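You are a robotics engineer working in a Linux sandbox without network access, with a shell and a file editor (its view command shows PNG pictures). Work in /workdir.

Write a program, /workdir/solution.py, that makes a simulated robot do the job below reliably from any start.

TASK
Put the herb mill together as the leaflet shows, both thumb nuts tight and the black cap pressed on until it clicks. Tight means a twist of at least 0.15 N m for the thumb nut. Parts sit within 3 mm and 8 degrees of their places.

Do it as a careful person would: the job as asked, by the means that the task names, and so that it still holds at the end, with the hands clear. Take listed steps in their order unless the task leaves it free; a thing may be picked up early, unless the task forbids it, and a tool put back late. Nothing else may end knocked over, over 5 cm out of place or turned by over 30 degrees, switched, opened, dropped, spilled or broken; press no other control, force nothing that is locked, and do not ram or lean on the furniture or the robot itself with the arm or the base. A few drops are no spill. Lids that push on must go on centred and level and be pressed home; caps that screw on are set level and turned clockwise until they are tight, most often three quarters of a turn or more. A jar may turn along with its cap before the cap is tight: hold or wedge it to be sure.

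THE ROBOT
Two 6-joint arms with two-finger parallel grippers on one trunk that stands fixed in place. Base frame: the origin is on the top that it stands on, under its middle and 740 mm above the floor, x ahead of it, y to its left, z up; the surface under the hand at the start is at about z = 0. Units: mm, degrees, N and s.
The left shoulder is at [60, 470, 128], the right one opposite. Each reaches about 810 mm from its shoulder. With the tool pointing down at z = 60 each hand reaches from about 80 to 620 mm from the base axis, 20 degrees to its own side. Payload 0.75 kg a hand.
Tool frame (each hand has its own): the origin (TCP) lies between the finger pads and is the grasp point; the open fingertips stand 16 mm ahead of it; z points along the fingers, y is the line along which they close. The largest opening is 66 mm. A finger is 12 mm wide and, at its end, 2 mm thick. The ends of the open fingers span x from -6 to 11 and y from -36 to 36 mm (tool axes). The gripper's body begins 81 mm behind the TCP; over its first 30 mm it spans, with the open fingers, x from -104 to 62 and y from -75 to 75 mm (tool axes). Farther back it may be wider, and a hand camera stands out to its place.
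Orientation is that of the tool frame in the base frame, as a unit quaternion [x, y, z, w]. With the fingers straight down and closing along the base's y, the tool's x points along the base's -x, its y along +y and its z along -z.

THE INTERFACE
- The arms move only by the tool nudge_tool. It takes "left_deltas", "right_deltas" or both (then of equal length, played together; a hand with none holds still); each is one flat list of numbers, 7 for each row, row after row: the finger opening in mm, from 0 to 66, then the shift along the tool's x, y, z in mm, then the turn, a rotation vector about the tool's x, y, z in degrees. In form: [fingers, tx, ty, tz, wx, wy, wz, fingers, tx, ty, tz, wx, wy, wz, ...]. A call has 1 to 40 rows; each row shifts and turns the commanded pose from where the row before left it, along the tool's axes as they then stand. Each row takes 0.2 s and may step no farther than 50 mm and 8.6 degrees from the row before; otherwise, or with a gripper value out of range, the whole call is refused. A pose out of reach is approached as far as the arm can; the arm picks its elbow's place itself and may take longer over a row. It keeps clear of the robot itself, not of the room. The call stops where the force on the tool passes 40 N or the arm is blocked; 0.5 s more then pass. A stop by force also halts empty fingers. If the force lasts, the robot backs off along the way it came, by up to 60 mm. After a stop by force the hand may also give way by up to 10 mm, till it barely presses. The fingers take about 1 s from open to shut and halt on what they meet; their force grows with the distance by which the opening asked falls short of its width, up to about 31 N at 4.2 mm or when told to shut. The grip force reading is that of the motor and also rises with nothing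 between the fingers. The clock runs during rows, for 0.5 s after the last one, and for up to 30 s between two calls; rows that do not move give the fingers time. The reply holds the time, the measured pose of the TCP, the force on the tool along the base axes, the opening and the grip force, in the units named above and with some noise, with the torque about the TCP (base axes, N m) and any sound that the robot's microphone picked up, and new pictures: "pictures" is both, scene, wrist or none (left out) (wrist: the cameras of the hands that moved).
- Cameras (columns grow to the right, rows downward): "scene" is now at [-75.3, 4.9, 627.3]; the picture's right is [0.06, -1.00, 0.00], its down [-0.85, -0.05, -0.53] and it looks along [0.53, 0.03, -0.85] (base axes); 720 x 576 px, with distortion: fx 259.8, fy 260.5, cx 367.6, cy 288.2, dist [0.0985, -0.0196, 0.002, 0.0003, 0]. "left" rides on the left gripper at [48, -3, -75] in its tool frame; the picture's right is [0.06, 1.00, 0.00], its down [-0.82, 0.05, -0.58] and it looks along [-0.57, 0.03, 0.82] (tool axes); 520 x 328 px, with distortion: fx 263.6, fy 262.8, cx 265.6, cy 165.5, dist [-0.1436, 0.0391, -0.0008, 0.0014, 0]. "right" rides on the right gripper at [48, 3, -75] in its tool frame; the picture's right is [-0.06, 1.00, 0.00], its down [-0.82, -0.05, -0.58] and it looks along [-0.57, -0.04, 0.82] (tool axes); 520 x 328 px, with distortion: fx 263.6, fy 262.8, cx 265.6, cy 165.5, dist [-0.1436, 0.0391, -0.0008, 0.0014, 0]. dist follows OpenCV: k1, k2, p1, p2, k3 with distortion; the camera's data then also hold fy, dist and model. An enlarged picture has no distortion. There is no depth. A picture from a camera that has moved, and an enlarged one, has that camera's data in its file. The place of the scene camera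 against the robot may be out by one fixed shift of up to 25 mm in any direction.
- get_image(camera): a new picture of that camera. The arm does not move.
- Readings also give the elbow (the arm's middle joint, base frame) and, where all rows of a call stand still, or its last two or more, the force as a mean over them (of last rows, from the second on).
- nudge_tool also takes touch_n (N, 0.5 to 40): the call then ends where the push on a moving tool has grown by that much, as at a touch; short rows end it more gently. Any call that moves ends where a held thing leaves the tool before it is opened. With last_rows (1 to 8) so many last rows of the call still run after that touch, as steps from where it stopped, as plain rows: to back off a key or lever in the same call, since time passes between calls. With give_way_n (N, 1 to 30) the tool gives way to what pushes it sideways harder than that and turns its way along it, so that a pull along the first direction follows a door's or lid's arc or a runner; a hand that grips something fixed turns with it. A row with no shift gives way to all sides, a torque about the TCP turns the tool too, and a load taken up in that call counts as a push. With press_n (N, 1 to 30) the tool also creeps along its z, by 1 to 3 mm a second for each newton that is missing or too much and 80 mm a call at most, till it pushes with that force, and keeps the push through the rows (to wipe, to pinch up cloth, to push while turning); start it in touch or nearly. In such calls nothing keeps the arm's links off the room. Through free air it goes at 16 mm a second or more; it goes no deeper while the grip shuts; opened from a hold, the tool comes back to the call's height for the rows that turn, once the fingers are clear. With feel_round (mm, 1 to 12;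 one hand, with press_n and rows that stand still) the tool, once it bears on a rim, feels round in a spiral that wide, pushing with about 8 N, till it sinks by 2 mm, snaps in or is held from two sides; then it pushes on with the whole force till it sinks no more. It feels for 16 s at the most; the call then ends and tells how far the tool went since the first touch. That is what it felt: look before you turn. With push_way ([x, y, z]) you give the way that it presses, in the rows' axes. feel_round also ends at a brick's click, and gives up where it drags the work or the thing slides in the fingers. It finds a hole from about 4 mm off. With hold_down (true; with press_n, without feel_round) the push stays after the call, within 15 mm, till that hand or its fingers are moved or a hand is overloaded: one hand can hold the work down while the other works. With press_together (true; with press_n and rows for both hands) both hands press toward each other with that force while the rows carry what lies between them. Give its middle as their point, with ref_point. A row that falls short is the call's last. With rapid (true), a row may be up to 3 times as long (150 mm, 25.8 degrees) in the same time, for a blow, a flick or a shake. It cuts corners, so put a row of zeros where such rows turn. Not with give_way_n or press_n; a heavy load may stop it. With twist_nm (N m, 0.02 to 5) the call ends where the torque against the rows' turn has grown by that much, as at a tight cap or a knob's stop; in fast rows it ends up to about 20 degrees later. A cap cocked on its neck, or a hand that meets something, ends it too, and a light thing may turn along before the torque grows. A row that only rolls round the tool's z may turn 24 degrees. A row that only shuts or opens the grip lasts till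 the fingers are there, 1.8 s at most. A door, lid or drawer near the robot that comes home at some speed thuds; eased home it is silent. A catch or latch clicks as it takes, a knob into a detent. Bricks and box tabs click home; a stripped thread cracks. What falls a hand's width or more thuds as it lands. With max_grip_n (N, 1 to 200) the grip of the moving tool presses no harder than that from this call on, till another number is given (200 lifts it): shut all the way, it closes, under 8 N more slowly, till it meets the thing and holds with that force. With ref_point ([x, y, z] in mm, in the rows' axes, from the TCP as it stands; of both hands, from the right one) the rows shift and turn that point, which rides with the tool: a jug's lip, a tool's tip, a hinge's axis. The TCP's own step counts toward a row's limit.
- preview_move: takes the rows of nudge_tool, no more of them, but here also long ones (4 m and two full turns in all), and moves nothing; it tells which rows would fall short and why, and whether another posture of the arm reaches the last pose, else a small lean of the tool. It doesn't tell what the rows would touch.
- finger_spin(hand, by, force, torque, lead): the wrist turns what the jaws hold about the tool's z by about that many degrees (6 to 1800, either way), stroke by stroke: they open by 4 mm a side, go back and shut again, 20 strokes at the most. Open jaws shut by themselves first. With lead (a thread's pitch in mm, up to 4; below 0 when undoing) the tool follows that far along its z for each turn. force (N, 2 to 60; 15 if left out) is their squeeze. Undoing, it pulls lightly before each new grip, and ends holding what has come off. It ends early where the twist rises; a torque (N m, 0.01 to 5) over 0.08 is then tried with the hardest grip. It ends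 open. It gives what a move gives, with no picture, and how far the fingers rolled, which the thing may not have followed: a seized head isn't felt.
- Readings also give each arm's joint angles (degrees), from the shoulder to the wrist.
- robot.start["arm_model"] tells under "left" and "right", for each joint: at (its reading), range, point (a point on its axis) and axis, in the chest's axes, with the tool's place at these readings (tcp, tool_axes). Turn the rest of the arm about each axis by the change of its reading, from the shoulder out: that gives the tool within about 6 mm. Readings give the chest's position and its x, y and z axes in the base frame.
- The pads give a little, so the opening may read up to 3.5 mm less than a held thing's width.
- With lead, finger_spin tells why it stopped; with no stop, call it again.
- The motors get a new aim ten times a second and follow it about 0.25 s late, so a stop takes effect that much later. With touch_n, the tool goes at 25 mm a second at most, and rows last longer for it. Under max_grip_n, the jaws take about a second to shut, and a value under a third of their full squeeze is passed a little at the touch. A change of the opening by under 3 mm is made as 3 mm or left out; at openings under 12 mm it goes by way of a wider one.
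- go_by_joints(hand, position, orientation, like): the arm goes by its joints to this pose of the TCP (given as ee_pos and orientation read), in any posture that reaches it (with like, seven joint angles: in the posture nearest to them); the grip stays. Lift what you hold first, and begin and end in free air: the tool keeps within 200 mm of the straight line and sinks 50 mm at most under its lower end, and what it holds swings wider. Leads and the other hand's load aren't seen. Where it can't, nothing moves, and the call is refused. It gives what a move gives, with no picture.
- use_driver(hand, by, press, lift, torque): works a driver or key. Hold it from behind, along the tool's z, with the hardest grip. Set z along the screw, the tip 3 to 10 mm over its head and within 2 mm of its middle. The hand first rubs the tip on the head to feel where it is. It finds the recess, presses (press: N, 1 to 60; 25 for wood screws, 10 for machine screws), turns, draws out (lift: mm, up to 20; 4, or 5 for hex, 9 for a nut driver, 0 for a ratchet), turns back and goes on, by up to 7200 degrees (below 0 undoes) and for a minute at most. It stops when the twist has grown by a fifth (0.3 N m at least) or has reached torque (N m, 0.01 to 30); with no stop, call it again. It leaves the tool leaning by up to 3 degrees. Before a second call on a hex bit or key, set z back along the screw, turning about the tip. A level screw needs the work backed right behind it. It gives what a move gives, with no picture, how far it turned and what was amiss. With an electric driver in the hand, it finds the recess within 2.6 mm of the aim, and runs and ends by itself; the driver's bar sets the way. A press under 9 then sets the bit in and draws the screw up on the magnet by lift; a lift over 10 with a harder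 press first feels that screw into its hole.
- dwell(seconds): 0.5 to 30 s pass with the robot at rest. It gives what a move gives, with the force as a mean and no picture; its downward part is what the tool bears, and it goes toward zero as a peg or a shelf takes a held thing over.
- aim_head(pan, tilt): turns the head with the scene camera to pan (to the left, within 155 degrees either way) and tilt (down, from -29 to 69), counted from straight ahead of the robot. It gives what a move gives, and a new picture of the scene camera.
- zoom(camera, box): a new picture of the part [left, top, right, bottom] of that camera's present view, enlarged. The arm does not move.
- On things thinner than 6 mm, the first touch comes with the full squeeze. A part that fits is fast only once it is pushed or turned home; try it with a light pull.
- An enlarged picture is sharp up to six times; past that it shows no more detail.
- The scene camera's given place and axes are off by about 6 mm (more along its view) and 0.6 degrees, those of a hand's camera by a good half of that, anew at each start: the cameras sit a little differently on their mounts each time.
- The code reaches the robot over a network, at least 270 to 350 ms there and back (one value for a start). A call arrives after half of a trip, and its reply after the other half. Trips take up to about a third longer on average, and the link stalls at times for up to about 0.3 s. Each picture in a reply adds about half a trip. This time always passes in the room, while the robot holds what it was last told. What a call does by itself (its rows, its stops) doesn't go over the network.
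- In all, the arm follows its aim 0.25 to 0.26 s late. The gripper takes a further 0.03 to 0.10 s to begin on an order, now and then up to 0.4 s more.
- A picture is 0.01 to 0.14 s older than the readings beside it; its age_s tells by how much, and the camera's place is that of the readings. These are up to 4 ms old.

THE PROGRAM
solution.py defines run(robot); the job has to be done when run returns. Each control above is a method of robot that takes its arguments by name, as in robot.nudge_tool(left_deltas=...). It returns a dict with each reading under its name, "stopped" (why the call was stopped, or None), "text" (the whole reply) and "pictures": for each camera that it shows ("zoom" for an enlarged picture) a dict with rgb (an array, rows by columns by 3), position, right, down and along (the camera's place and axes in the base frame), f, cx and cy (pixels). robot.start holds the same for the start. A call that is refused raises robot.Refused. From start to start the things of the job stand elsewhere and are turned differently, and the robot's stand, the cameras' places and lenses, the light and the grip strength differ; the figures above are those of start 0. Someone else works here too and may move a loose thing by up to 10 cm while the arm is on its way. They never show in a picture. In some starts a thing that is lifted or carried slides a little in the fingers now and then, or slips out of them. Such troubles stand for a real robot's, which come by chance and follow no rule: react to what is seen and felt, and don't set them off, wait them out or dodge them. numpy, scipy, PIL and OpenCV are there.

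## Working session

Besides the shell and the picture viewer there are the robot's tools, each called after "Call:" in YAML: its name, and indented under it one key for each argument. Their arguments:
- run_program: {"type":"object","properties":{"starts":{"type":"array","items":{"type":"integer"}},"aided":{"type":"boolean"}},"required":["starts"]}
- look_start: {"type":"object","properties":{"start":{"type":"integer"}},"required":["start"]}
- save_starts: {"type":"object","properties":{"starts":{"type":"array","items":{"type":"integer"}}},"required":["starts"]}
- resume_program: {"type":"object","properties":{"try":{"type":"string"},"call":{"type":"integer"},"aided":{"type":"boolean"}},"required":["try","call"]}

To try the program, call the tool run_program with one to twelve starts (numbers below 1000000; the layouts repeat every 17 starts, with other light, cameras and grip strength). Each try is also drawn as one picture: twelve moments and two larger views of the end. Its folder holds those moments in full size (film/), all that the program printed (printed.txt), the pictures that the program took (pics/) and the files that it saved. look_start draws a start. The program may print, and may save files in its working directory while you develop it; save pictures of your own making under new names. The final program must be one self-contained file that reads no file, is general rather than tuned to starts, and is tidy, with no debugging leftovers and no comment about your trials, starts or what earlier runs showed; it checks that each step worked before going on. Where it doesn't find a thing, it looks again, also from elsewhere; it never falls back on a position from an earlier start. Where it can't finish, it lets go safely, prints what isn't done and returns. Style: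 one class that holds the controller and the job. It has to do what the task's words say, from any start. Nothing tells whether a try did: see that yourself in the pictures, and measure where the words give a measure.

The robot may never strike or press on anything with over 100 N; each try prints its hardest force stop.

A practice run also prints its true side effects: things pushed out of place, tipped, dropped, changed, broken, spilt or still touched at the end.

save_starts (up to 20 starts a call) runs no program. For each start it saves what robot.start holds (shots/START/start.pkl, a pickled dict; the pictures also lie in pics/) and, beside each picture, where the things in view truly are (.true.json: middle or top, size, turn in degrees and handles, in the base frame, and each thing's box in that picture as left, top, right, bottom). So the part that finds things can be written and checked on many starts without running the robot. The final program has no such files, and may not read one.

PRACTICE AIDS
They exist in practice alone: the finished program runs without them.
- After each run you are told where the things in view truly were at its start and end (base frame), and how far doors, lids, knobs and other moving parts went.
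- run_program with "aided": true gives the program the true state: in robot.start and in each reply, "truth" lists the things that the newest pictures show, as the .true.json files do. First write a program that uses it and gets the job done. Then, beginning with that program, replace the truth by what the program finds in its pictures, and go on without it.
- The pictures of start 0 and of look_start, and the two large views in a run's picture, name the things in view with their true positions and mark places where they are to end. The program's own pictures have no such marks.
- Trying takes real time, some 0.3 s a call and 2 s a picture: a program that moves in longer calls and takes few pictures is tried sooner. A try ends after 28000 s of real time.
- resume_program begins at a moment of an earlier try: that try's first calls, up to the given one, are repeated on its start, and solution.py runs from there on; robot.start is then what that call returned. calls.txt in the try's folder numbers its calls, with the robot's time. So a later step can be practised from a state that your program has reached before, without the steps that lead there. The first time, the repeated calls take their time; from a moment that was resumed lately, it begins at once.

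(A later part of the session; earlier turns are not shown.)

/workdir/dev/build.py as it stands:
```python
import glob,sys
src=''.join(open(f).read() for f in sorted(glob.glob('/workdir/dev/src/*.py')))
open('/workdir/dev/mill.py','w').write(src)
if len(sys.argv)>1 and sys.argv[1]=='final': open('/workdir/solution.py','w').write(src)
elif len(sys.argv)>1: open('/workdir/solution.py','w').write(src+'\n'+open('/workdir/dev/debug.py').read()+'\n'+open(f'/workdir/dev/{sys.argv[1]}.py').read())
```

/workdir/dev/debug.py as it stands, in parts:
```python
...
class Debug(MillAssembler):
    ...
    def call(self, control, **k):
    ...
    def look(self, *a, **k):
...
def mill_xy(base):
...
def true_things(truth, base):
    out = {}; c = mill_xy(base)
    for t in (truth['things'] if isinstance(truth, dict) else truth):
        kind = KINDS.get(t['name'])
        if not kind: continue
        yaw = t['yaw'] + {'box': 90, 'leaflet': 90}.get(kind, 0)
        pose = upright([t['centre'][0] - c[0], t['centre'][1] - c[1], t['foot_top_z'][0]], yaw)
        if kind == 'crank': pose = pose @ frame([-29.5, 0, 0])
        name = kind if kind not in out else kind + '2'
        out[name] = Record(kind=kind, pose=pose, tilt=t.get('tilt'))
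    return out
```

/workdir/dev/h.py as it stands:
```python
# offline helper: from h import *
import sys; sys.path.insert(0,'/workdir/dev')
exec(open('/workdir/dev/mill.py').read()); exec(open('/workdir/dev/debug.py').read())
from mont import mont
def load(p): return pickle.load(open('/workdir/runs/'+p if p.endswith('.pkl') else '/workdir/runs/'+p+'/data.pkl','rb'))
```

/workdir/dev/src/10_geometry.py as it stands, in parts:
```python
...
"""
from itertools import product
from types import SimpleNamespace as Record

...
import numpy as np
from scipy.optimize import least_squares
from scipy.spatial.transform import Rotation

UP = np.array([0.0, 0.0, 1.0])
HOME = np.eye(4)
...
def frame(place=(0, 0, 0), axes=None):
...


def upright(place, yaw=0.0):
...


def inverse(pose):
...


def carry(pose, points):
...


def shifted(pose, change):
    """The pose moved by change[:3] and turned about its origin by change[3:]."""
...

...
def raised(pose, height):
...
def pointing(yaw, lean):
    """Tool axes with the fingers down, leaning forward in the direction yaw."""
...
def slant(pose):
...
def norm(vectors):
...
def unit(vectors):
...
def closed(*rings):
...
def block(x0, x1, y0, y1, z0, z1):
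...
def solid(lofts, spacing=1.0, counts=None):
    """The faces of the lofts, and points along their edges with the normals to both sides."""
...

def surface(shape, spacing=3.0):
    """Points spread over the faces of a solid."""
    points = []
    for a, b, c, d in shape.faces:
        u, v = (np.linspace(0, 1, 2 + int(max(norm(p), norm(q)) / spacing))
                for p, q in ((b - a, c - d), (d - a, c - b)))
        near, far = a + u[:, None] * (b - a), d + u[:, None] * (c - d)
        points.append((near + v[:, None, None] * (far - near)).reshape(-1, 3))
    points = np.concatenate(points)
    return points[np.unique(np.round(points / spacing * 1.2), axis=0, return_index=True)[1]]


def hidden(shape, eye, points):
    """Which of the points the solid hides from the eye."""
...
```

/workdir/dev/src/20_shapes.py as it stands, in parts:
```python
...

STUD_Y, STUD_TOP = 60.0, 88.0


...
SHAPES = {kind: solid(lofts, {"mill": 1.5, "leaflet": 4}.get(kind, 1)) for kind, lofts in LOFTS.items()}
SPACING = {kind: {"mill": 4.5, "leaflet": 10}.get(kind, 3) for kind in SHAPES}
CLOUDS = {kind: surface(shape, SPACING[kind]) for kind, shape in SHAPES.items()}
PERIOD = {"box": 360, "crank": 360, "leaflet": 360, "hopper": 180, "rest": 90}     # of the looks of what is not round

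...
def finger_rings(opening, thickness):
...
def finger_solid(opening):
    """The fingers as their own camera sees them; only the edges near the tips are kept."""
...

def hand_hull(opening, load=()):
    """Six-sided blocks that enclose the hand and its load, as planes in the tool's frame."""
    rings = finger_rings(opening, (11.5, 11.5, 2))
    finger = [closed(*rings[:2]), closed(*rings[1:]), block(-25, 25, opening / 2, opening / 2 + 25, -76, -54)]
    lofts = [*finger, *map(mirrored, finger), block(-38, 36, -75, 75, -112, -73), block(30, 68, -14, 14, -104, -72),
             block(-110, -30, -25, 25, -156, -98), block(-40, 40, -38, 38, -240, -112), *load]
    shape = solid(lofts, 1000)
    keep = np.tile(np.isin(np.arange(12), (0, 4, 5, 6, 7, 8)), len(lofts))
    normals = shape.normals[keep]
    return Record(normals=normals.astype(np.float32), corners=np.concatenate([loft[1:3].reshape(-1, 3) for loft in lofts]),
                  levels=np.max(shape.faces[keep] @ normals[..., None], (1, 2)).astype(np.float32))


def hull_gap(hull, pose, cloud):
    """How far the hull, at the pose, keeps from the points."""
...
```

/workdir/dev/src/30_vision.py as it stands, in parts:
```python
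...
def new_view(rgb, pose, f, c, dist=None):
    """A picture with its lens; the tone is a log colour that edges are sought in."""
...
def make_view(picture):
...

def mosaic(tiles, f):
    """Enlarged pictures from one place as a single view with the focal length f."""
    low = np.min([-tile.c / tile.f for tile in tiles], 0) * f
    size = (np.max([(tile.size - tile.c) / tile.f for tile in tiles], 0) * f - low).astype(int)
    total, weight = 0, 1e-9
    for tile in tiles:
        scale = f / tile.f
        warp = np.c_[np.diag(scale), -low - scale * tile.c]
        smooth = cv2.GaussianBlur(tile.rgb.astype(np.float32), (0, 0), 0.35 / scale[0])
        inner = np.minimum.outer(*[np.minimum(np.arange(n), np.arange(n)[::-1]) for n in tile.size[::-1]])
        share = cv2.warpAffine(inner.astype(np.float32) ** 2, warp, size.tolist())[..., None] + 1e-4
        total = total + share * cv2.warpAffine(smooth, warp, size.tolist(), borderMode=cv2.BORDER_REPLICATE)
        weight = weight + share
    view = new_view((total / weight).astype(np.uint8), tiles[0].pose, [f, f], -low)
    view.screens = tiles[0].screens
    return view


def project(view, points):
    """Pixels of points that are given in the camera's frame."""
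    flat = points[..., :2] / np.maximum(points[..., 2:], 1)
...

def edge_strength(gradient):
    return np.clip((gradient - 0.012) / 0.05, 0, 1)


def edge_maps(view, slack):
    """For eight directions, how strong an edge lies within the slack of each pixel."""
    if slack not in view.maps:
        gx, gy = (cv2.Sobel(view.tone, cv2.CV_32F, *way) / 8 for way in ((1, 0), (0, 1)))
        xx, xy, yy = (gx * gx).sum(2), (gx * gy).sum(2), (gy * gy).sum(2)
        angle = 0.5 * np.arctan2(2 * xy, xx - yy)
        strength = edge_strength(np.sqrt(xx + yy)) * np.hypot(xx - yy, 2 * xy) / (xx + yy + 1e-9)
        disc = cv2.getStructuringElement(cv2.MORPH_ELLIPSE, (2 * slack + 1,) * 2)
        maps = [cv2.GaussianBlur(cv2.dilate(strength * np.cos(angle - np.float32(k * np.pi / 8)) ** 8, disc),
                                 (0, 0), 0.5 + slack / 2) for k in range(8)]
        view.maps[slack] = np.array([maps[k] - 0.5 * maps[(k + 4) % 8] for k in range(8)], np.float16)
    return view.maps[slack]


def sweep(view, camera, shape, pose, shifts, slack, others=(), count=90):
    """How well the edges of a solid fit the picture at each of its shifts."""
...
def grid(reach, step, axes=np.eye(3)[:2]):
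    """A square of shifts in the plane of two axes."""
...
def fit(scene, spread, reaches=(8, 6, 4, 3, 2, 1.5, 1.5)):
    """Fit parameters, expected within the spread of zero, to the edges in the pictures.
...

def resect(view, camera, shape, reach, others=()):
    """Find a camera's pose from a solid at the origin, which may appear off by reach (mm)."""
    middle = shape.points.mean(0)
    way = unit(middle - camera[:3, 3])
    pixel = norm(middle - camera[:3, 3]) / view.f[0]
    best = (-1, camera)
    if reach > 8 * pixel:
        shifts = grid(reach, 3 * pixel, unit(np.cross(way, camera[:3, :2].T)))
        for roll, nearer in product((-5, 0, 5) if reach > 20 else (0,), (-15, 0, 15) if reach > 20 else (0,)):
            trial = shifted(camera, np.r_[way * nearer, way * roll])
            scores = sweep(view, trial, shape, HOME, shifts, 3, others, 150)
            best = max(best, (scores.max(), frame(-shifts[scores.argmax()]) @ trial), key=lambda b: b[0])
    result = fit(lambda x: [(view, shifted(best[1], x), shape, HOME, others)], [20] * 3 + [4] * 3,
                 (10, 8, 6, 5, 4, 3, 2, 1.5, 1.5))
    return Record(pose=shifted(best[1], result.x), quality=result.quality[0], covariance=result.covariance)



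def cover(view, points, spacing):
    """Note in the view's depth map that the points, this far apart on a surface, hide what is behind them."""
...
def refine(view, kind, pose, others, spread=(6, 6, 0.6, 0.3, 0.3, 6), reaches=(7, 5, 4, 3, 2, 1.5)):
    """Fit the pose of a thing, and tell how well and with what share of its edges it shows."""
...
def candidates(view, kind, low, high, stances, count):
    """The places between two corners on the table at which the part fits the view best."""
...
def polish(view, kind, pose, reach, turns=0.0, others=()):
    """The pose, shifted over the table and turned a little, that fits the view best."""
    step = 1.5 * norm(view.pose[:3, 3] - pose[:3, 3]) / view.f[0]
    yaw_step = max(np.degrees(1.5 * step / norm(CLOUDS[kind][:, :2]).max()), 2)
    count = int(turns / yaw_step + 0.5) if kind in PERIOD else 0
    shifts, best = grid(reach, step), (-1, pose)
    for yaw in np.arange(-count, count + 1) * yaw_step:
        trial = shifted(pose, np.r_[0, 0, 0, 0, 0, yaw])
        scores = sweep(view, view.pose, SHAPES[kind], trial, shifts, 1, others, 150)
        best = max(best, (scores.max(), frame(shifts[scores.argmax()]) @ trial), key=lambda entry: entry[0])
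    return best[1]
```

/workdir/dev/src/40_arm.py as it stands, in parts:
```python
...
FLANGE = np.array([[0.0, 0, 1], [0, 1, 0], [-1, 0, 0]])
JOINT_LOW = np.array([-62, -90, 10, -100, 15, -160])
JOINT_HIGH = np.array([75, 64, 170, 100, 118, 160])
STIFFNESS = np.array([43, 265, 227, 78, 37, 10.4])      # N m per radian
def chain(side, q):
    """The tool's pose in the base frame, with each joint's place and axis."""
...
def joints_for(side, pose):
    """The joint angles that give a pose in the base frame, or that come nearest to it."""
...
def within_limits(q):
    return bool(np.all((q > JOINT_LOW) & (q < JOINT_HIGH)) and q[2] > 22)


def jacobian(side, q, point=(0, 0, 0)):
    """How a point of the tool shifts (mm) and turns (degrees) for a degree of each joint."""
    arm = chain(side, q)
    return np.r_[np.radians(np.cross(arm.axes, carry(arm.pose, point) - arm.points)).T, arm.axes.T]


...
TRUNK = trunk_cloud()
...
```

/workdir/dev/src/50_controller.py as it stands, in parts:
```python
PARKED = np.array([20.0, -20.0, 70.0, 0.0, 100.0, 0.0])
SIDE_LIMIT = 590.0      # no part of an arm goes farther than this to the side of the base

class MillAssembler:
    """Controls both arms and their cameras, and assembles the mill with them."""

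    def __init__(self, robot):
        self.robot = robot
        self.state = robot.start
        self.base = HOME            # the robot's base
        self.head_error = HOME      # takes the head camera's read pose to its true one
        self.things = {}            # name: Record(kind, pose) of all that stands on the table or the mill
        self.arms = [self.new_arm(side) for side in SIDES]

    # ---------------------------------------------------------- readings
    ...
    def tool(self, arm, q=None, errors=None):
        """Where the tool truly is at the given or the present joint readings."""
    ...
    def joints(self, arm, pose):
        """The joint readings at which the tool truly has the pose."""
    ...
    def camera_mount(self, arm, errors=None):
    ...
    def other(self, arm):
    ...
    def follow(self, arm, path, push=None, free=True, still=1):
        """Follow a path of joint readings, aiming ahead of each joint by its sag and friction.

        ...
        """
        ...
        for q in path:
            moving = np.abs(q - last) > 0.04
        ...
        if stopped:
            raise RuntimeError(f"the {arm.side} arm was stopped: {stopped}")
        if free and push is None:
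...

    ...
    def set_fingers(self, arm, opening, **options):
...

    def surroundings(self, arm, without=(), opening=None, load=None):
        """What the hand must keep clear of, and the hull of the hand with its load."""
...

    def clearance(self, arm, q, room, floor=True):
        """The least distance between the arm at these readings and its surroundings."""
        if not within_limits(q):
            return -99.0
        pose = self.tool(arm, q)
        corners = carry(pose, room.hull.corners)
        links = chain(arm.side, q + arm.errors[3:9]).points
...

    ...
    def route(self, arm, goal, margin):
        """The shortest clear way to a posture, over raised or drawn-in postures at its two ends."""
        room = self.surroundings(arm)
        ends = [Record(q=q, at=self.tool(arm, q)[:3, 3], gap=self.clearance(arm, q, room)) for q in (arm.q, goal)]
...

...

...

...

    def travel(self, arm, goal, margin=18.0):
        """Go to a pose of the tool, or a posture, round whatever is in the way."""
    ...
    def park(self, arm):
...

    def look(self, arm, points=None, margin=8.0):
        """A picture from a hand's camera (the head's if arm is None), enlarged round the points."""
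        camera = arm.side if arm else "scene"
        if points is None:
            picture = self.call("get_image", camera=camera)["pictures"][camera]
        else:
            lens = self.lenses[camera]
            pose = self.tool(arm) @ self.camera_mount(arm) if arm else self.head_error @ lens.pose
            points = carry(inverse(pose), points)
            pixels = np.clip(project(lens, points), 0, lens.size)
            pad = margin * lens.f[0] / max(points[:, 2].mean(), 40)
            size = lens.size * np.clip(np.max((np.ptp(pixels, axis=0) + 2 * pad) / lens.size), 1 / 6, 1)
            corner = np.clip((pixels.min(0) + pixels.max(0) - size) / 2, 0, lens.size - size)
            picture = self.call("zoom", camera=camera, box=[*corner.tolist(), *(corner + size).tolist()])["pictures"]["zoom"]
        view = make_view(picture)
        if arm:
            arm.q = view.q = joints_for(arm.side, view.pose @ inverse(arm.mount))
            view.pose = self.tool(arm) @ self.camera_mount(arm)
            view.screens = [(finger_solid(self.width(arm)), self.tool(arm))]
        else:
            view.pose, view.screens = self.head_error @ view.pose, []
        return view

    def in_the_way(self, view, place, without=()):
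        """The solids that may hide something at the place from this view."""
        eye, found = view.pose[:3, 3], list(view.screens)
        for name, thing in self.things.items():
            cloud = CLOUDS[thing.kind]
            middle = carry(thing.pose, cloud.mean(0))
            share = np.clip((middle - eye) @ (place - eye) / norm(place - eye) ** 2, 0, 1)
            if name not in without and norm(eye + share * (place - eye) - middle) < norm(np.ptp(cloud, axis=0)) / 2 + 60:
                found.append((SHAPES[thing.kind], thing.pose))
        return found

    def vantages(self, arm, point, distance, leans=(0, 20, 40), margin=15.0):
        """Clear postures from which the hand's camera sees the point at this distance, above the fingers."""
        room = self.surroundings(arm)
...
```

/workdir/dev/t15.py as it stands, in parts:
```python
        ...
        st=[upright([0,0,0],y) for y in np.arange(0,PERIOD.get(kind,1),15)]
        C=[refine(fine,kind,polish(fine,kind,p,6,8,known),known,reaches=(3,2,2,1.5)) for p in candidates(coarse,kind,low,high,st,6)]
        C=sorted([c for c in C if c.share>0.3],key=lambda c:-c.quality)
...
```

View /workdir/m.png

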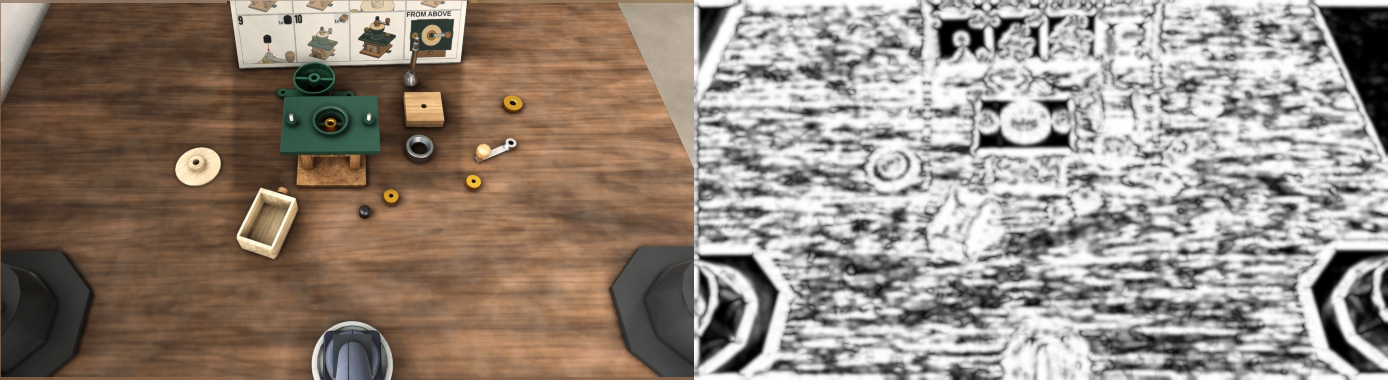

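```bash
cd /workdir/dev; python3 - <<'E'
s=open('src/30_vision.py').read()
def sub(name,body):
    global s
    i=s.index('def '+name+'('); j=s.index('\n\n\n',i); s=s[:i]+body+s[j:]
sub('edge_strength','''def edge_strength(gradient, grain=0.012):
    return np.clip((gradient - grain) / (4.2 * grain), 0, 1)''')
s=s.replace('''        strength = edge_strength(np.sqrt(xx + yy)) * np.hypot(xx - yy, 2 * xy) / (xx + yy + 1e-9)
''','''        gradient = np.sqrt(xx + yy)
        grain = max(0.012, float(np.percentile(gradient[::3, ::3], 60)))
        strength = edge_strength(gradient, grain) * np.hypot(xx - yy, 2 * xy) / (xx + yy + 1e-9)
''')
sub('mosaic','''def mosaic(tiles, f):
    """Overlapping enlargements from one place as a single view with the focal length f."""
    low = np.min([-tile.c / tile.f for tile in tiles], 0) * f
    size = (np.max([(tile.size - tile.c) / tile.f for tile in tiles], 0) * f - low).astype(int).tolist()
    rgb, weight = np.zeros((size[1], size[0], 3), np.float32), np.zeros(size[::-1], np.float32)
    for tile in tiles:
        scale = f / tile.f
        warp = np.c_[np.diag(scale), -low - scale * tile.c]
        smooth = cv2.GaussianBlur(tile.rgb.astype(np.float32), (0, 0), 0.35 / scale[0])
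        piece = cv2.warpAffine(smooth, warp, size, borderMode=cv2.BORDER_REPLICATE)
        inner = np.minimum.outer(*[np.minimum(np.arange(n), np.arange(n)[::-1]) for n in tile.size[::-1]])
        share = cv2.warpAffine(inner.astype(np.float32) ** 2, warp, size) + 1e-4
        both = (share > 1) & (weight > 1)
        if both.any():
            piece *= np.median(rgb[both] + 1, 0) / np.median(piece[both] + 1, 0)
        weight += share
        rgb += (piece - rgb) * (share / weight)[..., None]
    view = new_view(np.clip(rgb, 0, 255).astype(np.uint8), tiles[0].pose, [f, f], -low)
    view.screens = tiles[0].screens
    return view''')
s=s.replace('''    return best[1]

''','''    return Record(score=best[0], pose=best[1])

''').replace("The pose, shifted over the table and turned a little, that fits the view best.","The pose, shifted over the table and turned a little, that fits the view best; and its score.")
s=s.replace("np.cos(angle - np.float32(k * np.pi / 8)) ** 8, disc)","np.cos(angle - np.float32(k * np.pi / 8)) ** 8, disc)").replace("maps[k] - 0.5 * maps[(k + 4) % 8]","maps[k] - 0.35 * maps[(k + 4) % 8]")
open('src/30_vision.py','w').write(s)
s=open('t15.py').read()
s=s.replace("C=[refine(fine,kind,polish(fine,kind,p,6,8,known),known,reaches=(3,2,2,1.5)) for p in candidates(coarse,kind,low,high,st,6)]","P=sorted([polish(fine,kind,p,6,8,known) for p in candidates(coarse,kind,low,high,st,16)],key=lambda p:-p.score); C=[refine(fine,kind,p.pose,known,reaches=(3,2,2,1.5)) for p in P[:4]]")
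open('t15.py','w').write(s)
E
python3 build.py
python3 t15.py 0 1 2 3 4 5 6 7 8 & python3 t15.py 9 10 11 12 13 14 15 16 > /tmp/o2; wait; cat /tmp/o2
```

```text
0 16s leaf 1.00 [-0.  1.  1.] hop 0.84|0.46 box 0.80|0.58 lid 0.82|0.46 res 0.92|0.62 cra 0.90|0.54 rin 0.88|0.47 spi 0.86|0.49 col 0.82|0.78 nut 0.98|0.83 nut 0.93|0.83 cap --|0.73
1 13s leaf 0.83 [292.37  28.91] hop 0.82|0.75 box 0.86|0.68 lid 0.79|0.43 res 0.87|0.75 cra --|0.47 rin 0.83|0.47 spi 0.87|0.65 col 0.85|0.60 nut 0.99|0.58 nut --|0.66 cap 0.99|0.79
2 15s leaf 1.00 [ 1. -0.  0.] hop 0.86|0.48 box 0.87|0.77 lid 0.80|0.45 res 0.82|0.66 cra 0.87|0.66 rin 0.79|0.47 spi 0.82|0.61 col 0.86|0.52 nut 0.97|0.51 nut 0.92|0.52 cap 0.94|0.61
3 18s leaf 0.97 [-1.  1. -0.] hop 0.87/0.7|0.51 box 0.86|0.68 lid 0.86|0.46 res 0.95|0.64 cra 0.89|0.57 rin 0.85|0.46 spi 0.85|0.66 col 0.95|0.43 nut 0.97|0.50 nut 0.97|0.50 cap 0.96|0.64
4 18s leaf 1.00 [-0.  0.  0.] hop 0.85|0.47 box 0.88|0.68 lid 0.82|0.40 res 0.95|0.59 cra --|0.70 rin 0.87|0.50 spi 0.92|0.58 col 0.82|0.53 nut 0.94|0.51 nut 0.91|0.51 cap 0.95|0.71
5 18s leaf 1.00 [285.7  -29.84] hop 0.86|0.43 box 0.80|0.68 lid 0.70/0.3|0.37 res 0.96|0.63 cra 0.91|0.55 rin 0.80|0.49 spi 0.84|0.64 col 0.82|0.64 nut 0.97|0.67 nut 0.97|0.67 cap 0.97|0.70
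6 16s leaf 1.00 [-1.  0.  0.] hop 0.86|0.45 box 0.84|0.67 lid 0.66/0.5|0.39 res 0.83|0.65 cra 0.86|0.49 rin 0.80|0.45 spi 0.86|0.65 col 0.84|0.61 nut 0.97|0.35 nut 0.97|0.35 cap 0.97|0.54
7 21s leaf 1.00 [ 1.  1. -0.] hop 0.85|0.73 box 0.83|0.68 lid 0.84|0.41 res 0.87|0.60 cra 0.89|0.56 rin 0.81|0.59 spi --|0.52 col 0.83|0.54 nut 0.94|0.51 nut 0.92|0.54 cap 0.92/0.8|0.62
8 18s leaf 0.89 [-1. -0.  0.] hop 0.83/0.8|- box 0.81|0.66 lid 0.91/0.8|0.34 res 0.94|0.55 cra 0.91|0.58 rin 0.91|0.49 spi 0.80|0.51 col --|0.42 nut 0.90|0.57 nut 0.89|0.57 cap 0.96|0.61
9 17s leaf 0.99 [-0.  0.  0.] hop 0.88|0.41 box 0.87|0.67 lid 0.75/0.9|0.43 res 0.91|0.56 cra 0.92|0.65 rin 0.83|0.46 spi 0.90|0.67 col 0.88|0.48 nut 0.98|0.57 nut 0.95|0.58 cap 0.94|0.60
10 14s leaf 1.00 [ 1.  0. -0.] hop 0.87|0.74 box 0.88|0.72 lid 0.89|0.45 res 0.96|0.61 cra 0.91|0.61 rin 0.82|0.45 spi 0.84/0.9|0.49 col 0.89|0.42 nut 0.96|0.50 nut 0.90|0.50 cap 0.99|0.52
11 14s leaf 1.00 [-0.  0.  0.] hop 0.86|0.44 box 0.88|0.73 lid 0.97|0.34 res 0.92|0.60 cra 0.83|0.60 rin 0.77|0.45 spi 0.89|0.60 col 0.79|0.48 nut 0.99|0.49 nut 0.75|0.50 cap 0.92|0.60
12 19s leaf 0.87 [ 3. -2. -1.] hop 0.85|- box 0.87|0.69 lid 0.90|0.59 res 0.98|0.65 cra 0.90|0.66 rin 0.84|0.58 spi 0.86|0.51 col 0.82|0.65 nut 0.97|0.69 nut 0.91|0.69 cap 0.98|0.71
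13 19s leaf 1.00 [-0.  0. -0.] hop 0.85|0.43 box 0.88|0.66 lid 0.79|0.40 res 0.92|0.60 cra 0.90|0.57 rin 0.82|0.45 spi 0.89|0.49 col 0.88|0.48 nut 0.97|0.61 nut 0.92|0.61 cap 0.93|0.70
14 19s leaf 1.00 [0. 0. 1.] hop 0.84|0.41 box 0.88|0.72 lid 0.85|0.40 res 0.95|0.62 cra 0.91|0.56 rin 0.84|0.48 spi 0.89|0.66 col 0.89|0.61 nut 0.90|0.41 nut 0.91|0.41 cap 0.97|0.59
15 19s leaf 1.00 [-0.  1.  0.] hop 0.86|0.46 box 0.84|0.72 lid 0.80|0.40 res 0.93|0.58 cra 0.88|0.59 rin 0.82|0.52 spi 0.85|0.67 col 0.84|0.47 nut 0.96|0.79 nut 0.89|0.79 cap 0.87|0.77
16 20s leaf 1.00 [-1.  0.  0.] hop 0.85|0.73 box 0.84|0.78 lid 0.74/0.6|0.43 res 0.93|0.59 cra 0.86|0.57 rin 0.80|0.40 spi 0.83/0.9|0.68 col 0.90|0.68 nut 0.90|0.52 nut 0.90/0.6|0.52 cap 0.95|0.78
```

```bash
cd /workdir/dev; python3 - <<'E'
import pickle
s=pickle.load(open('/workdir/shots/0/start.pkl','rb'))
for side in ('left','right'):
    m=s['arm_model'][side]
    print([j['range'] for j in (m['joints'] if isinstance(m,dict) else m)])
E
```

```text
Traceback (most recent call last):
  File "<stdin>", line 5, in <module>
KeyError: 'joints'
```

```bash
cd /workdir/dev; python3 - <<'E'
import pickle
s=pickle.load(open('/workdir/shots/0/start.pkl','rb'))
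m=s['arm_model']['left']
print({k:(v.get('range') if isinstance(v,dict) else v) for k,v in m.items()})
E
```

```text
{'at': [50.88, 11.69, 0.0, 71.15, 0.02, 98.3, 50.62], 'range': [[-175.0, 175.0], [-104.0, 70.0], [0.0, 0.0], [2.0, 178.0], [-175.0, 175.0], [-105.0, 126.0], [-175.0, 175.0]], 'point': [[60.0, 470.0, -48.0], [60.0, 470.0, 0.0], [60.0, 470.0, 0.0], [135.2, 377.6, 281.7], [260.4, 223.6, 306.7], [323.0, 146.6, 319.1], [321.6, 148.3, 214.4]], 'axis': [[0.0, 0.0, -1.0], [0.7758, 0.6309, 0.0], [0.0, 0.0, 0.0], [0.7758, 0.6309, 0.0], [-0.626, 0.7698, -0.1246], [0.7759, 0.6309, -0.0004], [0.0129, -0.0153, 0.9998]], 'slides': [False, False, False, False, False, False, False], 'tcp': [320.5, 149.7, 119.4], 'tool_axes': [[-0.9999, 0.0038, 0.0122], [0.0039, 0.9999, 0.0153], [-0.0121, 0.0153, -0.9998]]}
```

```bash
cd /workdir/dev; python3 - <<'E'
s=open('src/10_geometry.py').read()
s=s.replace("from scipy.optimize import least_squares\n","from scipy.optimize import least_squares\nfrom scipy.spatial import cKDTree\n")
s=s.replace('''def surface(shape''','''def merged(solids):
    """Solids, each at its pose, as one."""
    whole = Record(**{field: np.concatenate([getattr(shape, field) for shape, _ in solids])
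                      for field in ("crease", "length")})
    for field in ("faces", "points", "normals", "along", "left", "right"):
        setattr(whole, field, np.concatenate([
            getattr(shape, field) @ pose[:3, :3].T + pose[:3, 3] * (field in ("faces", "points"))
            for shape, pose in solids]))
    return whole


def surface(shape''')
open('src/10_geometry.py','w').write(s)

s=open('src/20_shapes.py').read()
i=s.index('def hand_hull('); j=s.index('\n\n\n',i)
s=s[:i]+'''@lru_cache(maxsize=None)
def hand_hull(opening):
    """Six-sided blocks that enclose the hand, as planes in the tool's frame; its body has room to spare."""
    rings = finger_rings(opening, (11.5, 11.5, 2))
    finger = [closed(*rings[:2]), closed(*rings[1:]), block(-28, 28, opening / 2, opening / 2 + 28, -76, -52)]
    lofts = [*finger, *map(mirrored, finger), block(-41, 39, -78, 78, -112, -70), block(30, 71, -17, 17, -107, -69),
             block(-113, -30, -28, 28, -159, -95), block(-43, 43, -41, 41, -240, -112)]
    shape = solid(lofts, 1000)
    keep = np.tile(np.isin(np.arange(12), (0, 4, 5, 6, 7, 8)), len(lofts))
    normals = shape.normals[keep]
    return Record(normals=normals.astype(np.float32),
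                  corners=np.concatenate([loft[1:3].reshape(-1, 3) for loft in lofts]),
                  levels=np.max(shape.faces[keep] @ normals[..., None], (1, 2)).astype(np.float32))'''+s[j:]
s+='''
def gripping(place, axes, past):
    """The tool's pose with the fingertips this far past a place."""
    return frame(place + axes[:, 2] * (past - 16), axes)


@lru_cache(maxsize=None)
def grasps(kind):
    """The ways to hold a part: the tool's pose in the part's frame, the width held and the opening before."""
    found = []
    if kind == "box":
        for lean, yaw in product(range(-45, 46, 15), (0, 180)):
            found += [(gripping([x, 0, 26], pointing(yaw, lean), 10), 58, 66, 0) for x in (-24, -5)]
            found += [(gripping([-31.4, y, 34.5], pointing(yaw + 90, lean), 4), 8.2, 20, 2) for y in (-14, 14)]
    else:
        width, height, floor, best = GRIPS[kind]
        for lean, yaw in product(range(-48, 49, 8), range(0, 360, 15)):
            past = (height - floor - 5.7 * np.sin(np.radians(abs(lean)))) / np.cos(np.radians(lean))
            found.append((gripping(UP * height, pointing(yaw, lean), min(past, 16)), width, width + 14,
                          abs(lean - best) / 20))
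    cloud = CLOUDS[kind].astype(np.float32)
    return [Record(pose=pose, width=width, opening=opening, cost=cost) for pose, width, opening, cost in found
            if all(hull_gap(hand_hull(opening), pose @ frame(UP * -back), cloud) > 2.5 for back in (0, 12, 25))]

'''
s=s.replace('''PERIOD = {''','''# For each part that is held about its axis: the width there, the height of the grip, the lowest
# height for the fingertips, and the best lean of the hand (below 0 its camera is on top).
GRIPS = {"spindle": (9.6, 66, 45, 24), "ring": (46, 15, 8.6, 16), "hopper": (20.6, 43.5, 36, -16),
         "nut": (23.2, 9, 3.5, 0), "lid": (24.2, 10, 4.4, -24), "collar": (34, 6.5, 1.4, -24),
         "crank": (18.2, 7.5, 1.6, -24), "cap": (18, 8, 2, -24)}
PERIOD = {''')
open('src/20_shapes.py','w').write(s)
s=open('src/10_geometry.py').read()
s=s.replace("from itertools import product\n","from functools import lru_cache\nfrom itertools import product\n")
open('src/10_geometry.py','w').write(s)

s=open('src/40_arm.py').read()
s=s.replace("15, -160])","15, -168])").replace("118, 160])","116, 168])").replace("[-62, -90, 10,","[-62, -90, 22,").replace("np.all((q > JOINT_LOW) & (q < JOINT_HIGH)) and q[2] > 22","np.all((q > JOINT_LOW) & (q < JOINT_HIGH))")
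s=s.replace('''def jacobian(''','''def strain(q):
    """How awkward a posture is: it grows as joints near their limits."""
    room = np.minimum(q - JOINT_LOW, JOINT_HIGH - q)
    return float(np.sum([3, 1, 5, 1, 3, 2] * np.exp(-room / [3, 8, 14, 25, 9, 9])))


def jacobian(''')
open('src/40_arm.py','w').write(s)

s=open('src/30_vision.py').read()
i=s.index('def resect('); j=s.index('\n\n\n',i)
s=s[:i]+'''def resect(view, camera, shape, reach, others=(), spread=(20, 4)):
    """Find a camera's pose from a solid at the origin, which may appear off by reach (mm)."""
    middle = shape.points.mean(0)
    way = unit(middle - camera[:3, 3])
    pixel = norm(middle - camera[:3, 3]) / view.f[0]
    best = (-1, camera)
    if reach > 8 * pixel:
        shifts = grid(reach, 3 * pixel, unit(np.cross(way, camera[:3, :2].T)))
        for roll, nearer in product((-5, 0, 5) if reach > 20 else (0,), (-15, 0, 15) if reach > 20 else (0,)):
            trial = shifted(camera, np.r_[way * nearer, way * roll])
            scores = sweep(view, trial, shape, HOME, shifts, 3, others, 150)
            best = max(best, (scores.max(), frame(-shifts[scores.argmax()]) @ trial), key=lambda b: b[0])
    result = fit(lambda x: [(view, shifted(best[1], x), shape, HOME, others)], np.repeat(spread, 3),
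                 (10, 8, 6, 5, 4, 3, 2, 1.5, 1.5))
    return Record(pose=shifted(best[1], result.x), quality=result.quality[0], covariance=result.covariance)'''+s[j:]
open('src/30_vision.py','w').write(s)

s=open('src/50_controller.py').read()
def sub(name,body):
    global s
    i=s.index('    def '+name+'('); j=s.find('\n\n    def ',i); k=s.find('\n\n    # --',i)
    j=min(x for x in (j,k,len(s)) if x>0); s=s[:i]+body+s[j:]
sub('surroundings','''    def surroundings(self, without=()):
        """Points on all that the hands must keep clear of."""
        clouds = [carry(thing.pose, CLOUDS[thing.kind]) for name, thing in self.things.items() if name not in without]
        cloud = np.concatenate(clouds + [carry(self.base, TRUNK)]).astype(np.float32)
        return Record(cloud=cloud, tree=cKDTree(cloud))''')
sub('clearance','''    def clearance(self, arm, q, room, opening=None):
        """The least distance from the arm at these readings to its surroundings and the table.

        With an opening given, the hand counts as empty and open so wide; else it counts as it is.
        """
        if not within_limits(q):
            return -99.0
        pose, links = self.tool(arm, q), chain(arm.side, q + arm.errors[3:9])
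        hull = hand_hull(round(max(self.width(arm), arm.opening) if opening is None else opening))
        corners = carry(pose, hull.corners)
        forearm = links.points[2] + np.linspace(0, 1, 6)[:, None] * (links.points[4] - links.points[2])
        gaps = [hull_gap(hull, pose, room.cloud), norm(forearm[:, :2]).min() - 85, corners[:, 2].min(),
                SIDE_LIMIT - np.abs(carry(inverse(self.base), corners)[:, 1]).max(),
                SIDE_LIMIT - 65 - np.abs(forearm[:, 1]).max()]
        if arm.held and opening is None:
            gaps.append(self.load_gap(arm.held.kind, pose @ arm.held.pose, room))
        return min(gaps)

    @staticmethod
    def load_gap(kind, pose, room, table=True):
        points = carry(pose, CLOUDS[kind][::max(1, len(CLOUDS[kind]) // 250)])
        return min(room.tree.query(points, distance_upper_bound=30)[0].min(), points[:, 2].min() if table else 30, 30)''')
s=s.replace("self.surroundings(arm)","self.surroundings()")
sub('look','''    def look(self, arm, points=None, margin=8.0):
        """A picture from a hand's camera (the head's if arm is None), enlarged round the points."""
        if points is None:
            return self.shoot(arm)
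        lens = self.lenses[arm.side if arm else "scene"]
        points = carry(inverse(self.tool(arm) @ self.camera_mount(arm) if arm else self.head_error @ lens.pose), points)
        pixels = np.clip(project(lens, points), 0, lens.size)
        pad = margin * lens.f[0] / max(points[:, 2].mean(), 40)
        return self.shoot(arm, pixels.min(0) - pad, pixels.max(0) + pad)

    def shoot(self, arm, low=None, high=None):
        camera = arm.side if arm else "scene"
        if low is None:
            picture = self.call("get_image", camera=camera)["pictures"][camera]
        else:
            whole = self.lenses[camera].size
            size = whole * np.clip(np.max((high - low) / whole), 1 / 6, 1)
            corner = np.clip((low + high - size) / 2, 0, whole - size)
            picture = self.call("zoom", camera=camera, box=np.r_[corner, corner + size].tolist())["pictures"]["zoom"]
        view = make_view(picture)
        if arm:
            arm.q = view.q = joints_for(arm.side, view.pose @ inverse(arm.mount))
            view.pose = self.tool(arm) @ self.camera_mount(arm)
            view.screens = [(finger_solid(self.width(arm)), self.tool(arm))]
        else:
            view.pose = self.head_error @ view.pose
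        return view

    def panorama(self, arm, points, columns, rows):
        """Overlapping enlargements that together show the points."""
        lens = self.lenses[arm.side if arm else "scene"]
        camera = self.tool(arm) @ self.camera_mount(arm) if arm else self.head_error @ lens.pose
        pixels = np.clip(project(lens, carry(inverse(camera), points)), 0, lens.size)
        low, step = pixels.min(0), np.ptp(pixels, axis=0) / [columns, rows]
        return [self.shoot(arm, low + step * (np.array(index) - 0.04), low + step * (np.array(index) + 1.04))
                for index in np.ndindex(columns, rows)]''')
s=s.replace('''        if not within_limits(q):
            return -99.0
        pose = self.tool(arm, q)
        corners''','XXX')
s=s.replace('''        self.things = {}            # name: Record(kind, pose) of all that stands on the table or the mill
''','''        self.things = {}            # name: Record(kind, pose) of all that stands on the table or the mill
        self.fitted = []            # the names of the parts that are in their places
''')
s=s.replace('''class MillAssembler:''','''class Trouble(Exception):
    """A step did not go as it should."""


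class MillAssembler:''').replace("RuntimeError","Trouble")
open('src/50_controller.py','w').write(s.rstrip('\n')+'\n')
E
cat > src/60_finding.py <<'E'

    # ------------------------------------------------------ finding parts

    def survey(self):
        """Find the leaflet and the loose parts with the head's camera."""
        for arm in self.arms:
            self.park(arm)
        if "leaflet" not in self.things:
            self.find_leaflet()
        corners = [(x, y * side, z) for x, y in ((-50, 340), (170, 520), (640, 520)) for side in (1, -1) for z in (0, 70)]
        tiles = self.panorama(None, carry(self.base, corners), 3, 2)
        fine = mosaic(tiles, 1000)
        for name in self.loose():
            if not self.recognise(fine, name, 4):
                del self.things[name]
        self.search(mosaic(tiles, 450), fine, self.base[:2, 3] + [-40, -520], self.base[:2, 3] + [620, 520])

    def find_leaflet(self):
        close = self.look(None, block(100, 380, -330, 380, 0, 270).reshape(-1, 3), 0)
        stances = [upright([0, 0, 0], yaw) for yaw in range(-24, 25, 4)]
        found = max((refine(close, "leaflet", pose, [], (15, 15, 1, 0.2, 0.2, 5), (14, 10, 7, 5, 3, 2)) for pose in
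                     candidates(mosaic([close], 200), "leaflet", np.array([170, -180]), np.array([400, 220]), stances, 6)),
                    key=lambda trial: trial.quality)
        if found.quality < 0.6:
            raise Trouble("the leaflet's stand was not found, so the hands cannot keep clear of it")
        self.things["leaflet"] = found

    def loose(self):
        return [name for name in self.things if name in KIND and name not in self.fitted]

    def missing(self):
        held = [arm.held.name for arm in self.arms if arm.held]
        return [name for name in KIND if name not in self.things and name not in held]

    def recognise(self, view, name, reach):
        """Whether a thing shows at about its known place; the place is updated."""
        thing = self.things[name]
        others = self.in_the_way(view, thing.pose[:3, 3], [name])
        found = refine(view, thing.kind, polish(view, thing.kind, thing.pose, reach, 3, others).pose, others,
                       reaches=(3, 2, 2, 1.5))
        if found.share > 0.4 and found.quality > LIKENESS[thing.kind] - 0.05:
            thing.pose = found.pose
        return found.share < 0.4 or found.quality > LIKENESS[thing.kind] - 0.05

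    def search(self, coarse, fine, low, high):
        """Look for all that is missing on the table between two corners, in two scales of one picture."""
        cover(coarse, carry(self.base, TRUNK), 12)
        for shape, pose in fine.screens:
            cover(coarse, carry(pose, surface(shape, 2)), 2)
        for thing in self.things.values():
            cover(coarse, carry(thing.pose, CLOUDS[thing.kind]), SPACING[thing.kind])
        for name in self.missing():
            kind, room, rough = KIND[name], self.surroundings(), []
            stances = [upright([0, 0, 0], yaw) for yaw in range(0, PERIOD.get(kind, 1), 12)]
            for pose in candidates(coarse, kind, low, high, stances, 16):
                pose = self.grounded(pose, fine.pose[:3, 3])
                rough.append(polish(fine, kind, pose, 6, 8, self.in_the_way(fine, pose[:3, 3])))
            found = [refine(fine, kind, trial.pose, self.in_the_way(fine, trial.pose[:3, 3]), reaches=(3, 2, 2, 1.5))
                     for trial in sorted(rough, key=lambda trial: -trial.score)[:5]]
            found = [trial for trial in found if trial.share > 0.45 and trial.quality > LIKENESS[kind]
                     and np.mean(room.tree.query(carry(trial.pose, CLOUDS[kind]))[0] < 3) < 0.12]
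            if found:
                self.things[name] = max(found, key=lambda trial: trial.quality + 0.2 * trial.share)
                cover(coarse, carry(self.things[name].pose, CLOUDS[kind]), SPACING[kind])

    @staticmethod
    def grounded(pose, eye):
        """The pose, moved toward the eye up onto the mill's foot if it stands there."""
        higher = frame((eye - pose[:3, 3]) * FLOOR / eye[2]) @ pose
        return higher if -78 < higher[0, 3] < 56 and abs(higher[1, 3]) < 56 else pose

    def search_by_hand(self, arm, point, reach):
        """Look for all that is missing round a point of the table, with a hand's camera."""
        def blind(q):
            eye = (self.tool(arm, q) @ arm.mount)[:3, 3]
            spots = point + grid(reach, reach / 4) + UP * 8
            return np.mean(hidden(SHAPES["mill"], eye, spots) | hidden(SHAPES["leaflet"], *(
                carry(inverse(self.things["leaflet"].pose), p) for p in (eye, spots)))) + 0.03 * strain(q)

        postures = [q for q in self.vantages(arm, point, 300, (-30, -15, 0, 15, 30), 25) if self.tool(arm, q)[2, 3] > 150]
        if postures:
            self.set_fingers(arm, 66)
            self.travel(arm, min(postures, key=blind))
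            view = self.look(arm, point + grid(reach, reach), 15)
            self.search(mosaic([view], 190), view, point[:2] - reach, point[:2] + reach)

    def find_all(self):
        """Look for the missing parts: behind the mill first, then all over the table."""
        spots = [(100, 50), (100, -50), (0, 110), (0, -110)] + [
            self.base[:2, 3] + (x, y) for x in (380, 220, 530, 60) for y in (100, -100, 280, -280, 440, -440)]
        for spot in spots:
            if not self.missing():
                return
            arm = self.arms[spot[1] < 0]
            self.park(self.other(arm))
            self.search_by_hand(arm, np.r_[spot, 0], 100)
E
cat > src/70_handling.py <<'E'

    # ----------------------------------------------------------- planning

    def ease(self, arm, poses, opening, room):
        """The cost of having the tool at these poses in turn; None where it cannot be."""
        postures = np.array([self.joints(arm, pose) for pose in poses])
        if not all(map(within_limits, postures)) or np.ptp(postures, axis=0).max() > 100:
            return None
        cost = max(map(strain, postures))
        for pose, q in zip(poses, postures):
            gap = self.clearance(arm, q, room, opening)
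            if gap < 0.5:
                return None
            cost += 0.4 * max(0, 10 - hull_gap(hand_hull(round(opening + 8)), raised(pose, 5), room.cloud)) / len(poses)
        return cost

    def plan(self, name, start, seats, choices=None):
        """The best hand and grasp to take a part from its pose to one of the seats.

        A seat has the part's pose there, and the poses that it passes on its way in.
        """
        room, known, best = self.surroundings([name]), {}, None

        def cost(arm, grasp, poses, seated):
            tools = [pose @ grasp.pose for pose in poses]
            key = (arm.side, seated, grasp.opening, (np.round(tools[0], 2) + 0.0).tobytes())
            if key not in known:
                known[key] = self.ease(arm, tools + [tools[0] @ frame(UP * -back) for back in (20, 45)],
                                       grasp.opening, room)
            return known[key]

        for arm, grasp in product(self.arms, choices or grasps(KIND[name])):
            taking = cost(arm, grasp, [start], False)
            for seat in seats if taking is not None else ():
                putting = cost(arm, grasp, [seat.pose, *seat.passes], True)
                if putting is not None and (best is None or taking + 2 * putting + grasp.cost + seat.cost < best.cost):
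                    best = Record(arm=arm, grasp=grasp, seat=seat, cost=taking + 2 * putting + grasp.cost + seat.cost)
        return best
E
python3 - <<'E'
s=open('/workdir/dev/src/20_shapes.py').read()
s=s.replace('''STUD_Y, STUD_TOP = 60.0, 88.0
''','''STUD_Y, STUD_TOP, FLOOR = 60.0, 88.0, 8.0
KIND = {"hopper": "hopper", "box": "box", "lid": "lid", "spindle rest": "rest", "crank": "crank", "ring": "ring",
        "spindle": "spindle", "collar": "collar", "first nut": "nut", "second nut": "nut", "cap": "cap"}
LIKENESS = {"hopper": 0.7, "box": 0.72, "lid": 0.68, "rest": 0.74, "crank": 0.73, "ring": 0.7, "spindle": 0.73,
            "collar": 0.73, "nut": 0.74, "cap": 0.82}      # the least share of a thing's edges that must fit
''')
open('/workdir/dev/src/20_shapes.py','w').write(s)
s=open('/workdir/dev/debug.py').read()
s=s.replace("name = kind if kind not in out else kind + '2'","name = {'nut': 'first nut', 'rest': 'spindle rest'}.get(kind, kind); name = name if name not in out else {'nut': 'second nut'}.get(kind, kind + '2')")
open('/workdir/dev/debug.py','w').write(s)
E
python3 build.py; cat >> h.py <<'E'
import glob
class Fake:
    Refused=Exception
def offline(layout):
    """a controller with true things, no robot"""
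    D=load(glob.glob('/workdir/runs/01[89]_start%d'%layout)[0].split('/')[-1]); r=Fake(); r.start=pickle.load(open('/workdir/shots/%d/start.pkl'%layout,'rb'))
    m=MillAssembler(r); m.base=frame(np.r_[-mill_xy(D['base']),0]); m.things=dict(mill=Record(kind='mill',pose=HOME),**true_things(D['truth0'],D['base']))
    m.things.setdefault('spindle rest',Record(kind='rest',pose=frame([70,-160,0]))); m.things.setdefault('leaflet',Record(kind='leaflet',pose=frame([287,0,0])))
    for a in m.arms: a.q=PARKED.copy()
    return m
E
cat > t16.py <<'E'
from h import *
def seats(z,entry,yaws,xy=(0,0),sw=0):
    return [Record(pose=upright([*xy,z],y),passes=[upright([*xy,z+entry+12],y)]+[upright([*xy,z],y+s) for s in (-sw,sw) if s],cost=0) for y in yaws]
R=range(0,360,15)
for L in map(int,sys.argv[1:]):
    m=offline(L); out=[]; t0=time.process_time()
    for name,S in (('spindle',seats(52.7,15,R)),('ring',seats(67.4,100,R)),('hopper',seats(75.3,57,(90,270))),('first nut',seats(81.2,7,R,(0,60),20)),('second nut',seats(81.2,7,R,(0,-60),20)),
                   ('lid',seats(123.3,45,R)),('collar',seats(138.3,30,R)),('crank',seats(148.3,20,(-60,-90,-120))),('cap',seats(159,9,R)),('box',[Record(pose=frame([-47.4+28-52.5,0,8]),passes=[frame([-47.4-10-52.5,0,10])],cost=0)])):
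        kind=KIND[name]; t=m.things[name]; start=t.pose if kind in PERIOD else frame(t.pose[:3,3])
        ch=[g for g in grasps(kind) if kind!='nut' or slant(g.pose)>179]
        p=m.plan(name,start,S,ch)
        if p:
            T=p.seat.pose@p.grasp.pose; lean=(180-slant(T))*np.sign(-T[2,0]); out.append('%s:%s%d/%.0f'%(name[:3],p.arm.side[0],round(lean),p.cost))
        else: out.append(name[:3]+':NONE')
        t.pose=(p.seat if p else S[0]).pose
    print(L,-m.base[:2,3],'%.0fs'%(time.process_time()-t0),' '.join(out),flush=True)
E
python3 t16.py 0 1 2 3 4 5 6 7 8 & python3 t16.py 9 10 11 12 13 14 15 16 > /tmp/o2; wait; cat /tmp/o2
```

```text
0 [350.  30.] 44s spi:l24/0 rin:r24/2 hop:l-16/1 fir:NONE sec:r0/4 lid:NONE col:r-32/2 cra:r-24/2 cap:r-32/2 box:NONE
1 [350.  80.] 58s spi:l24/1 rin:l24/2 hop:l-16/1 fir:NONE sec:NONE lid:NONE col:l-16/2 cra:l-16/2 cap:r-40/2 box:NONE
2 [350.  30.] 47s spi:l24/0 rin:r24/2 hop:l-24/1 fir:NONE sec:r0/5 lid:NONE col:r-32/1 cra:r-32/2 cap:r-32/2 box:NONE
3 [350.  30.] 50s spi:r24/1 rin:r24/2 hop:l-24/1 fir:NONE sec:r0/4 lid:NONE col:r-32/1 cra:r-32/2 cap:r-32/2 box:NONE
4 [350.  30.] 44s spi:r24/1 rin:r24/3 hop:l-16/1 fir:NONE sec:r0/4 lid:NONE col:l-24/1 cra:NONE cap:l-24/1 box:NONE
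5 [300.  80.] 39s spi:l24/0 rin:l24/3 hop:l-16/0 fir:NONE sec:r0/8 lid:NONE col:r-40/2 cra:l-24/2 cap:r-40/2 box:NONE
6 [300.  80.] 44s spi:l24/0 rin:l24/4 hop:l-16/0 fir:NONE sec:NONE lid:NONE col:r-40/2 cra:r-40/3 cap:l-24/1 box:NONE
7 [350.  30.] 31s spi:NONE rin:r24/2 hop:l-24/1 fir:NONE sec:r0/4 lid:NONE col:r-32/1 cra:r-32/2 cap:r-32/1 box:NONE
8 [200.  80.] 19s spi:r32/2 rin:r40/3 hop:l-16/1 fir:NONE sec:NONE lid:NONE col:NONE cra:r-32/3 cap:r-32/2 box:NONE
9 [350.  30.] 42s spi:l24/0 rin:r24/2 hop:l-24/1 fir:NONE sec:r0/4 lid:NONE col:r-32/1 cra:r-32/2 cap:r-32/1 box:NONE
10 [350.  80.] 58s spi:l24/1 rin:l24/2 hop:l-16/1 fir:NONE sec:l0/8 lid:NONE col:r-40/3 cra:l-32/3 cap:r-40/2 box:NONE
11 [300.  30.] 39s spi:r24/1 rin:r24/2 hop:l-16/1 fir:NONE sec:NONE lid:NONE col:r-24/1 cra:r-32/2 cap:r-32/1 box:NONE
12 [350.  30.] 41s spi:r24/1 rin:r24/2 hop:l-24/1 fir:NONE sec:r0/4 lid:NONE col:r-32/2 cra:l-24/11 cap:r-32/1 box:NONE
13 [350.  80.] 26s spi:r32/1 rin:r40/3 hop:l-16/1 fir:NONE sec:NONE lid:NONE col:r-40/2 cra:r-40/6 cap:r-40/2 box:NONE
14 [300.  80.] 31s spi:NONE rin:l24/3 hop:l-16/0 fir:NONE sec:r0/6 lid:NONE col:r-40/2 cra:r-32/3 cap:r-40/2 box:NONE
15 [350.  80.] 42s spi:r32/1 rin:r40/3 hop:l-16/1 fir:NONE sec:NONE lid:NONE col:r-40/2 cra:r-40/4 cap:l-24/2 box:NONE
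16 [350.  30.] 52s spi:r24/1 rin:l24/2 hop:l-16/1 fir:NONE sec:r0/5 lid:NONE col:r-32/1 cra:l-24/2 cap:r-24/2 box:NONE
```

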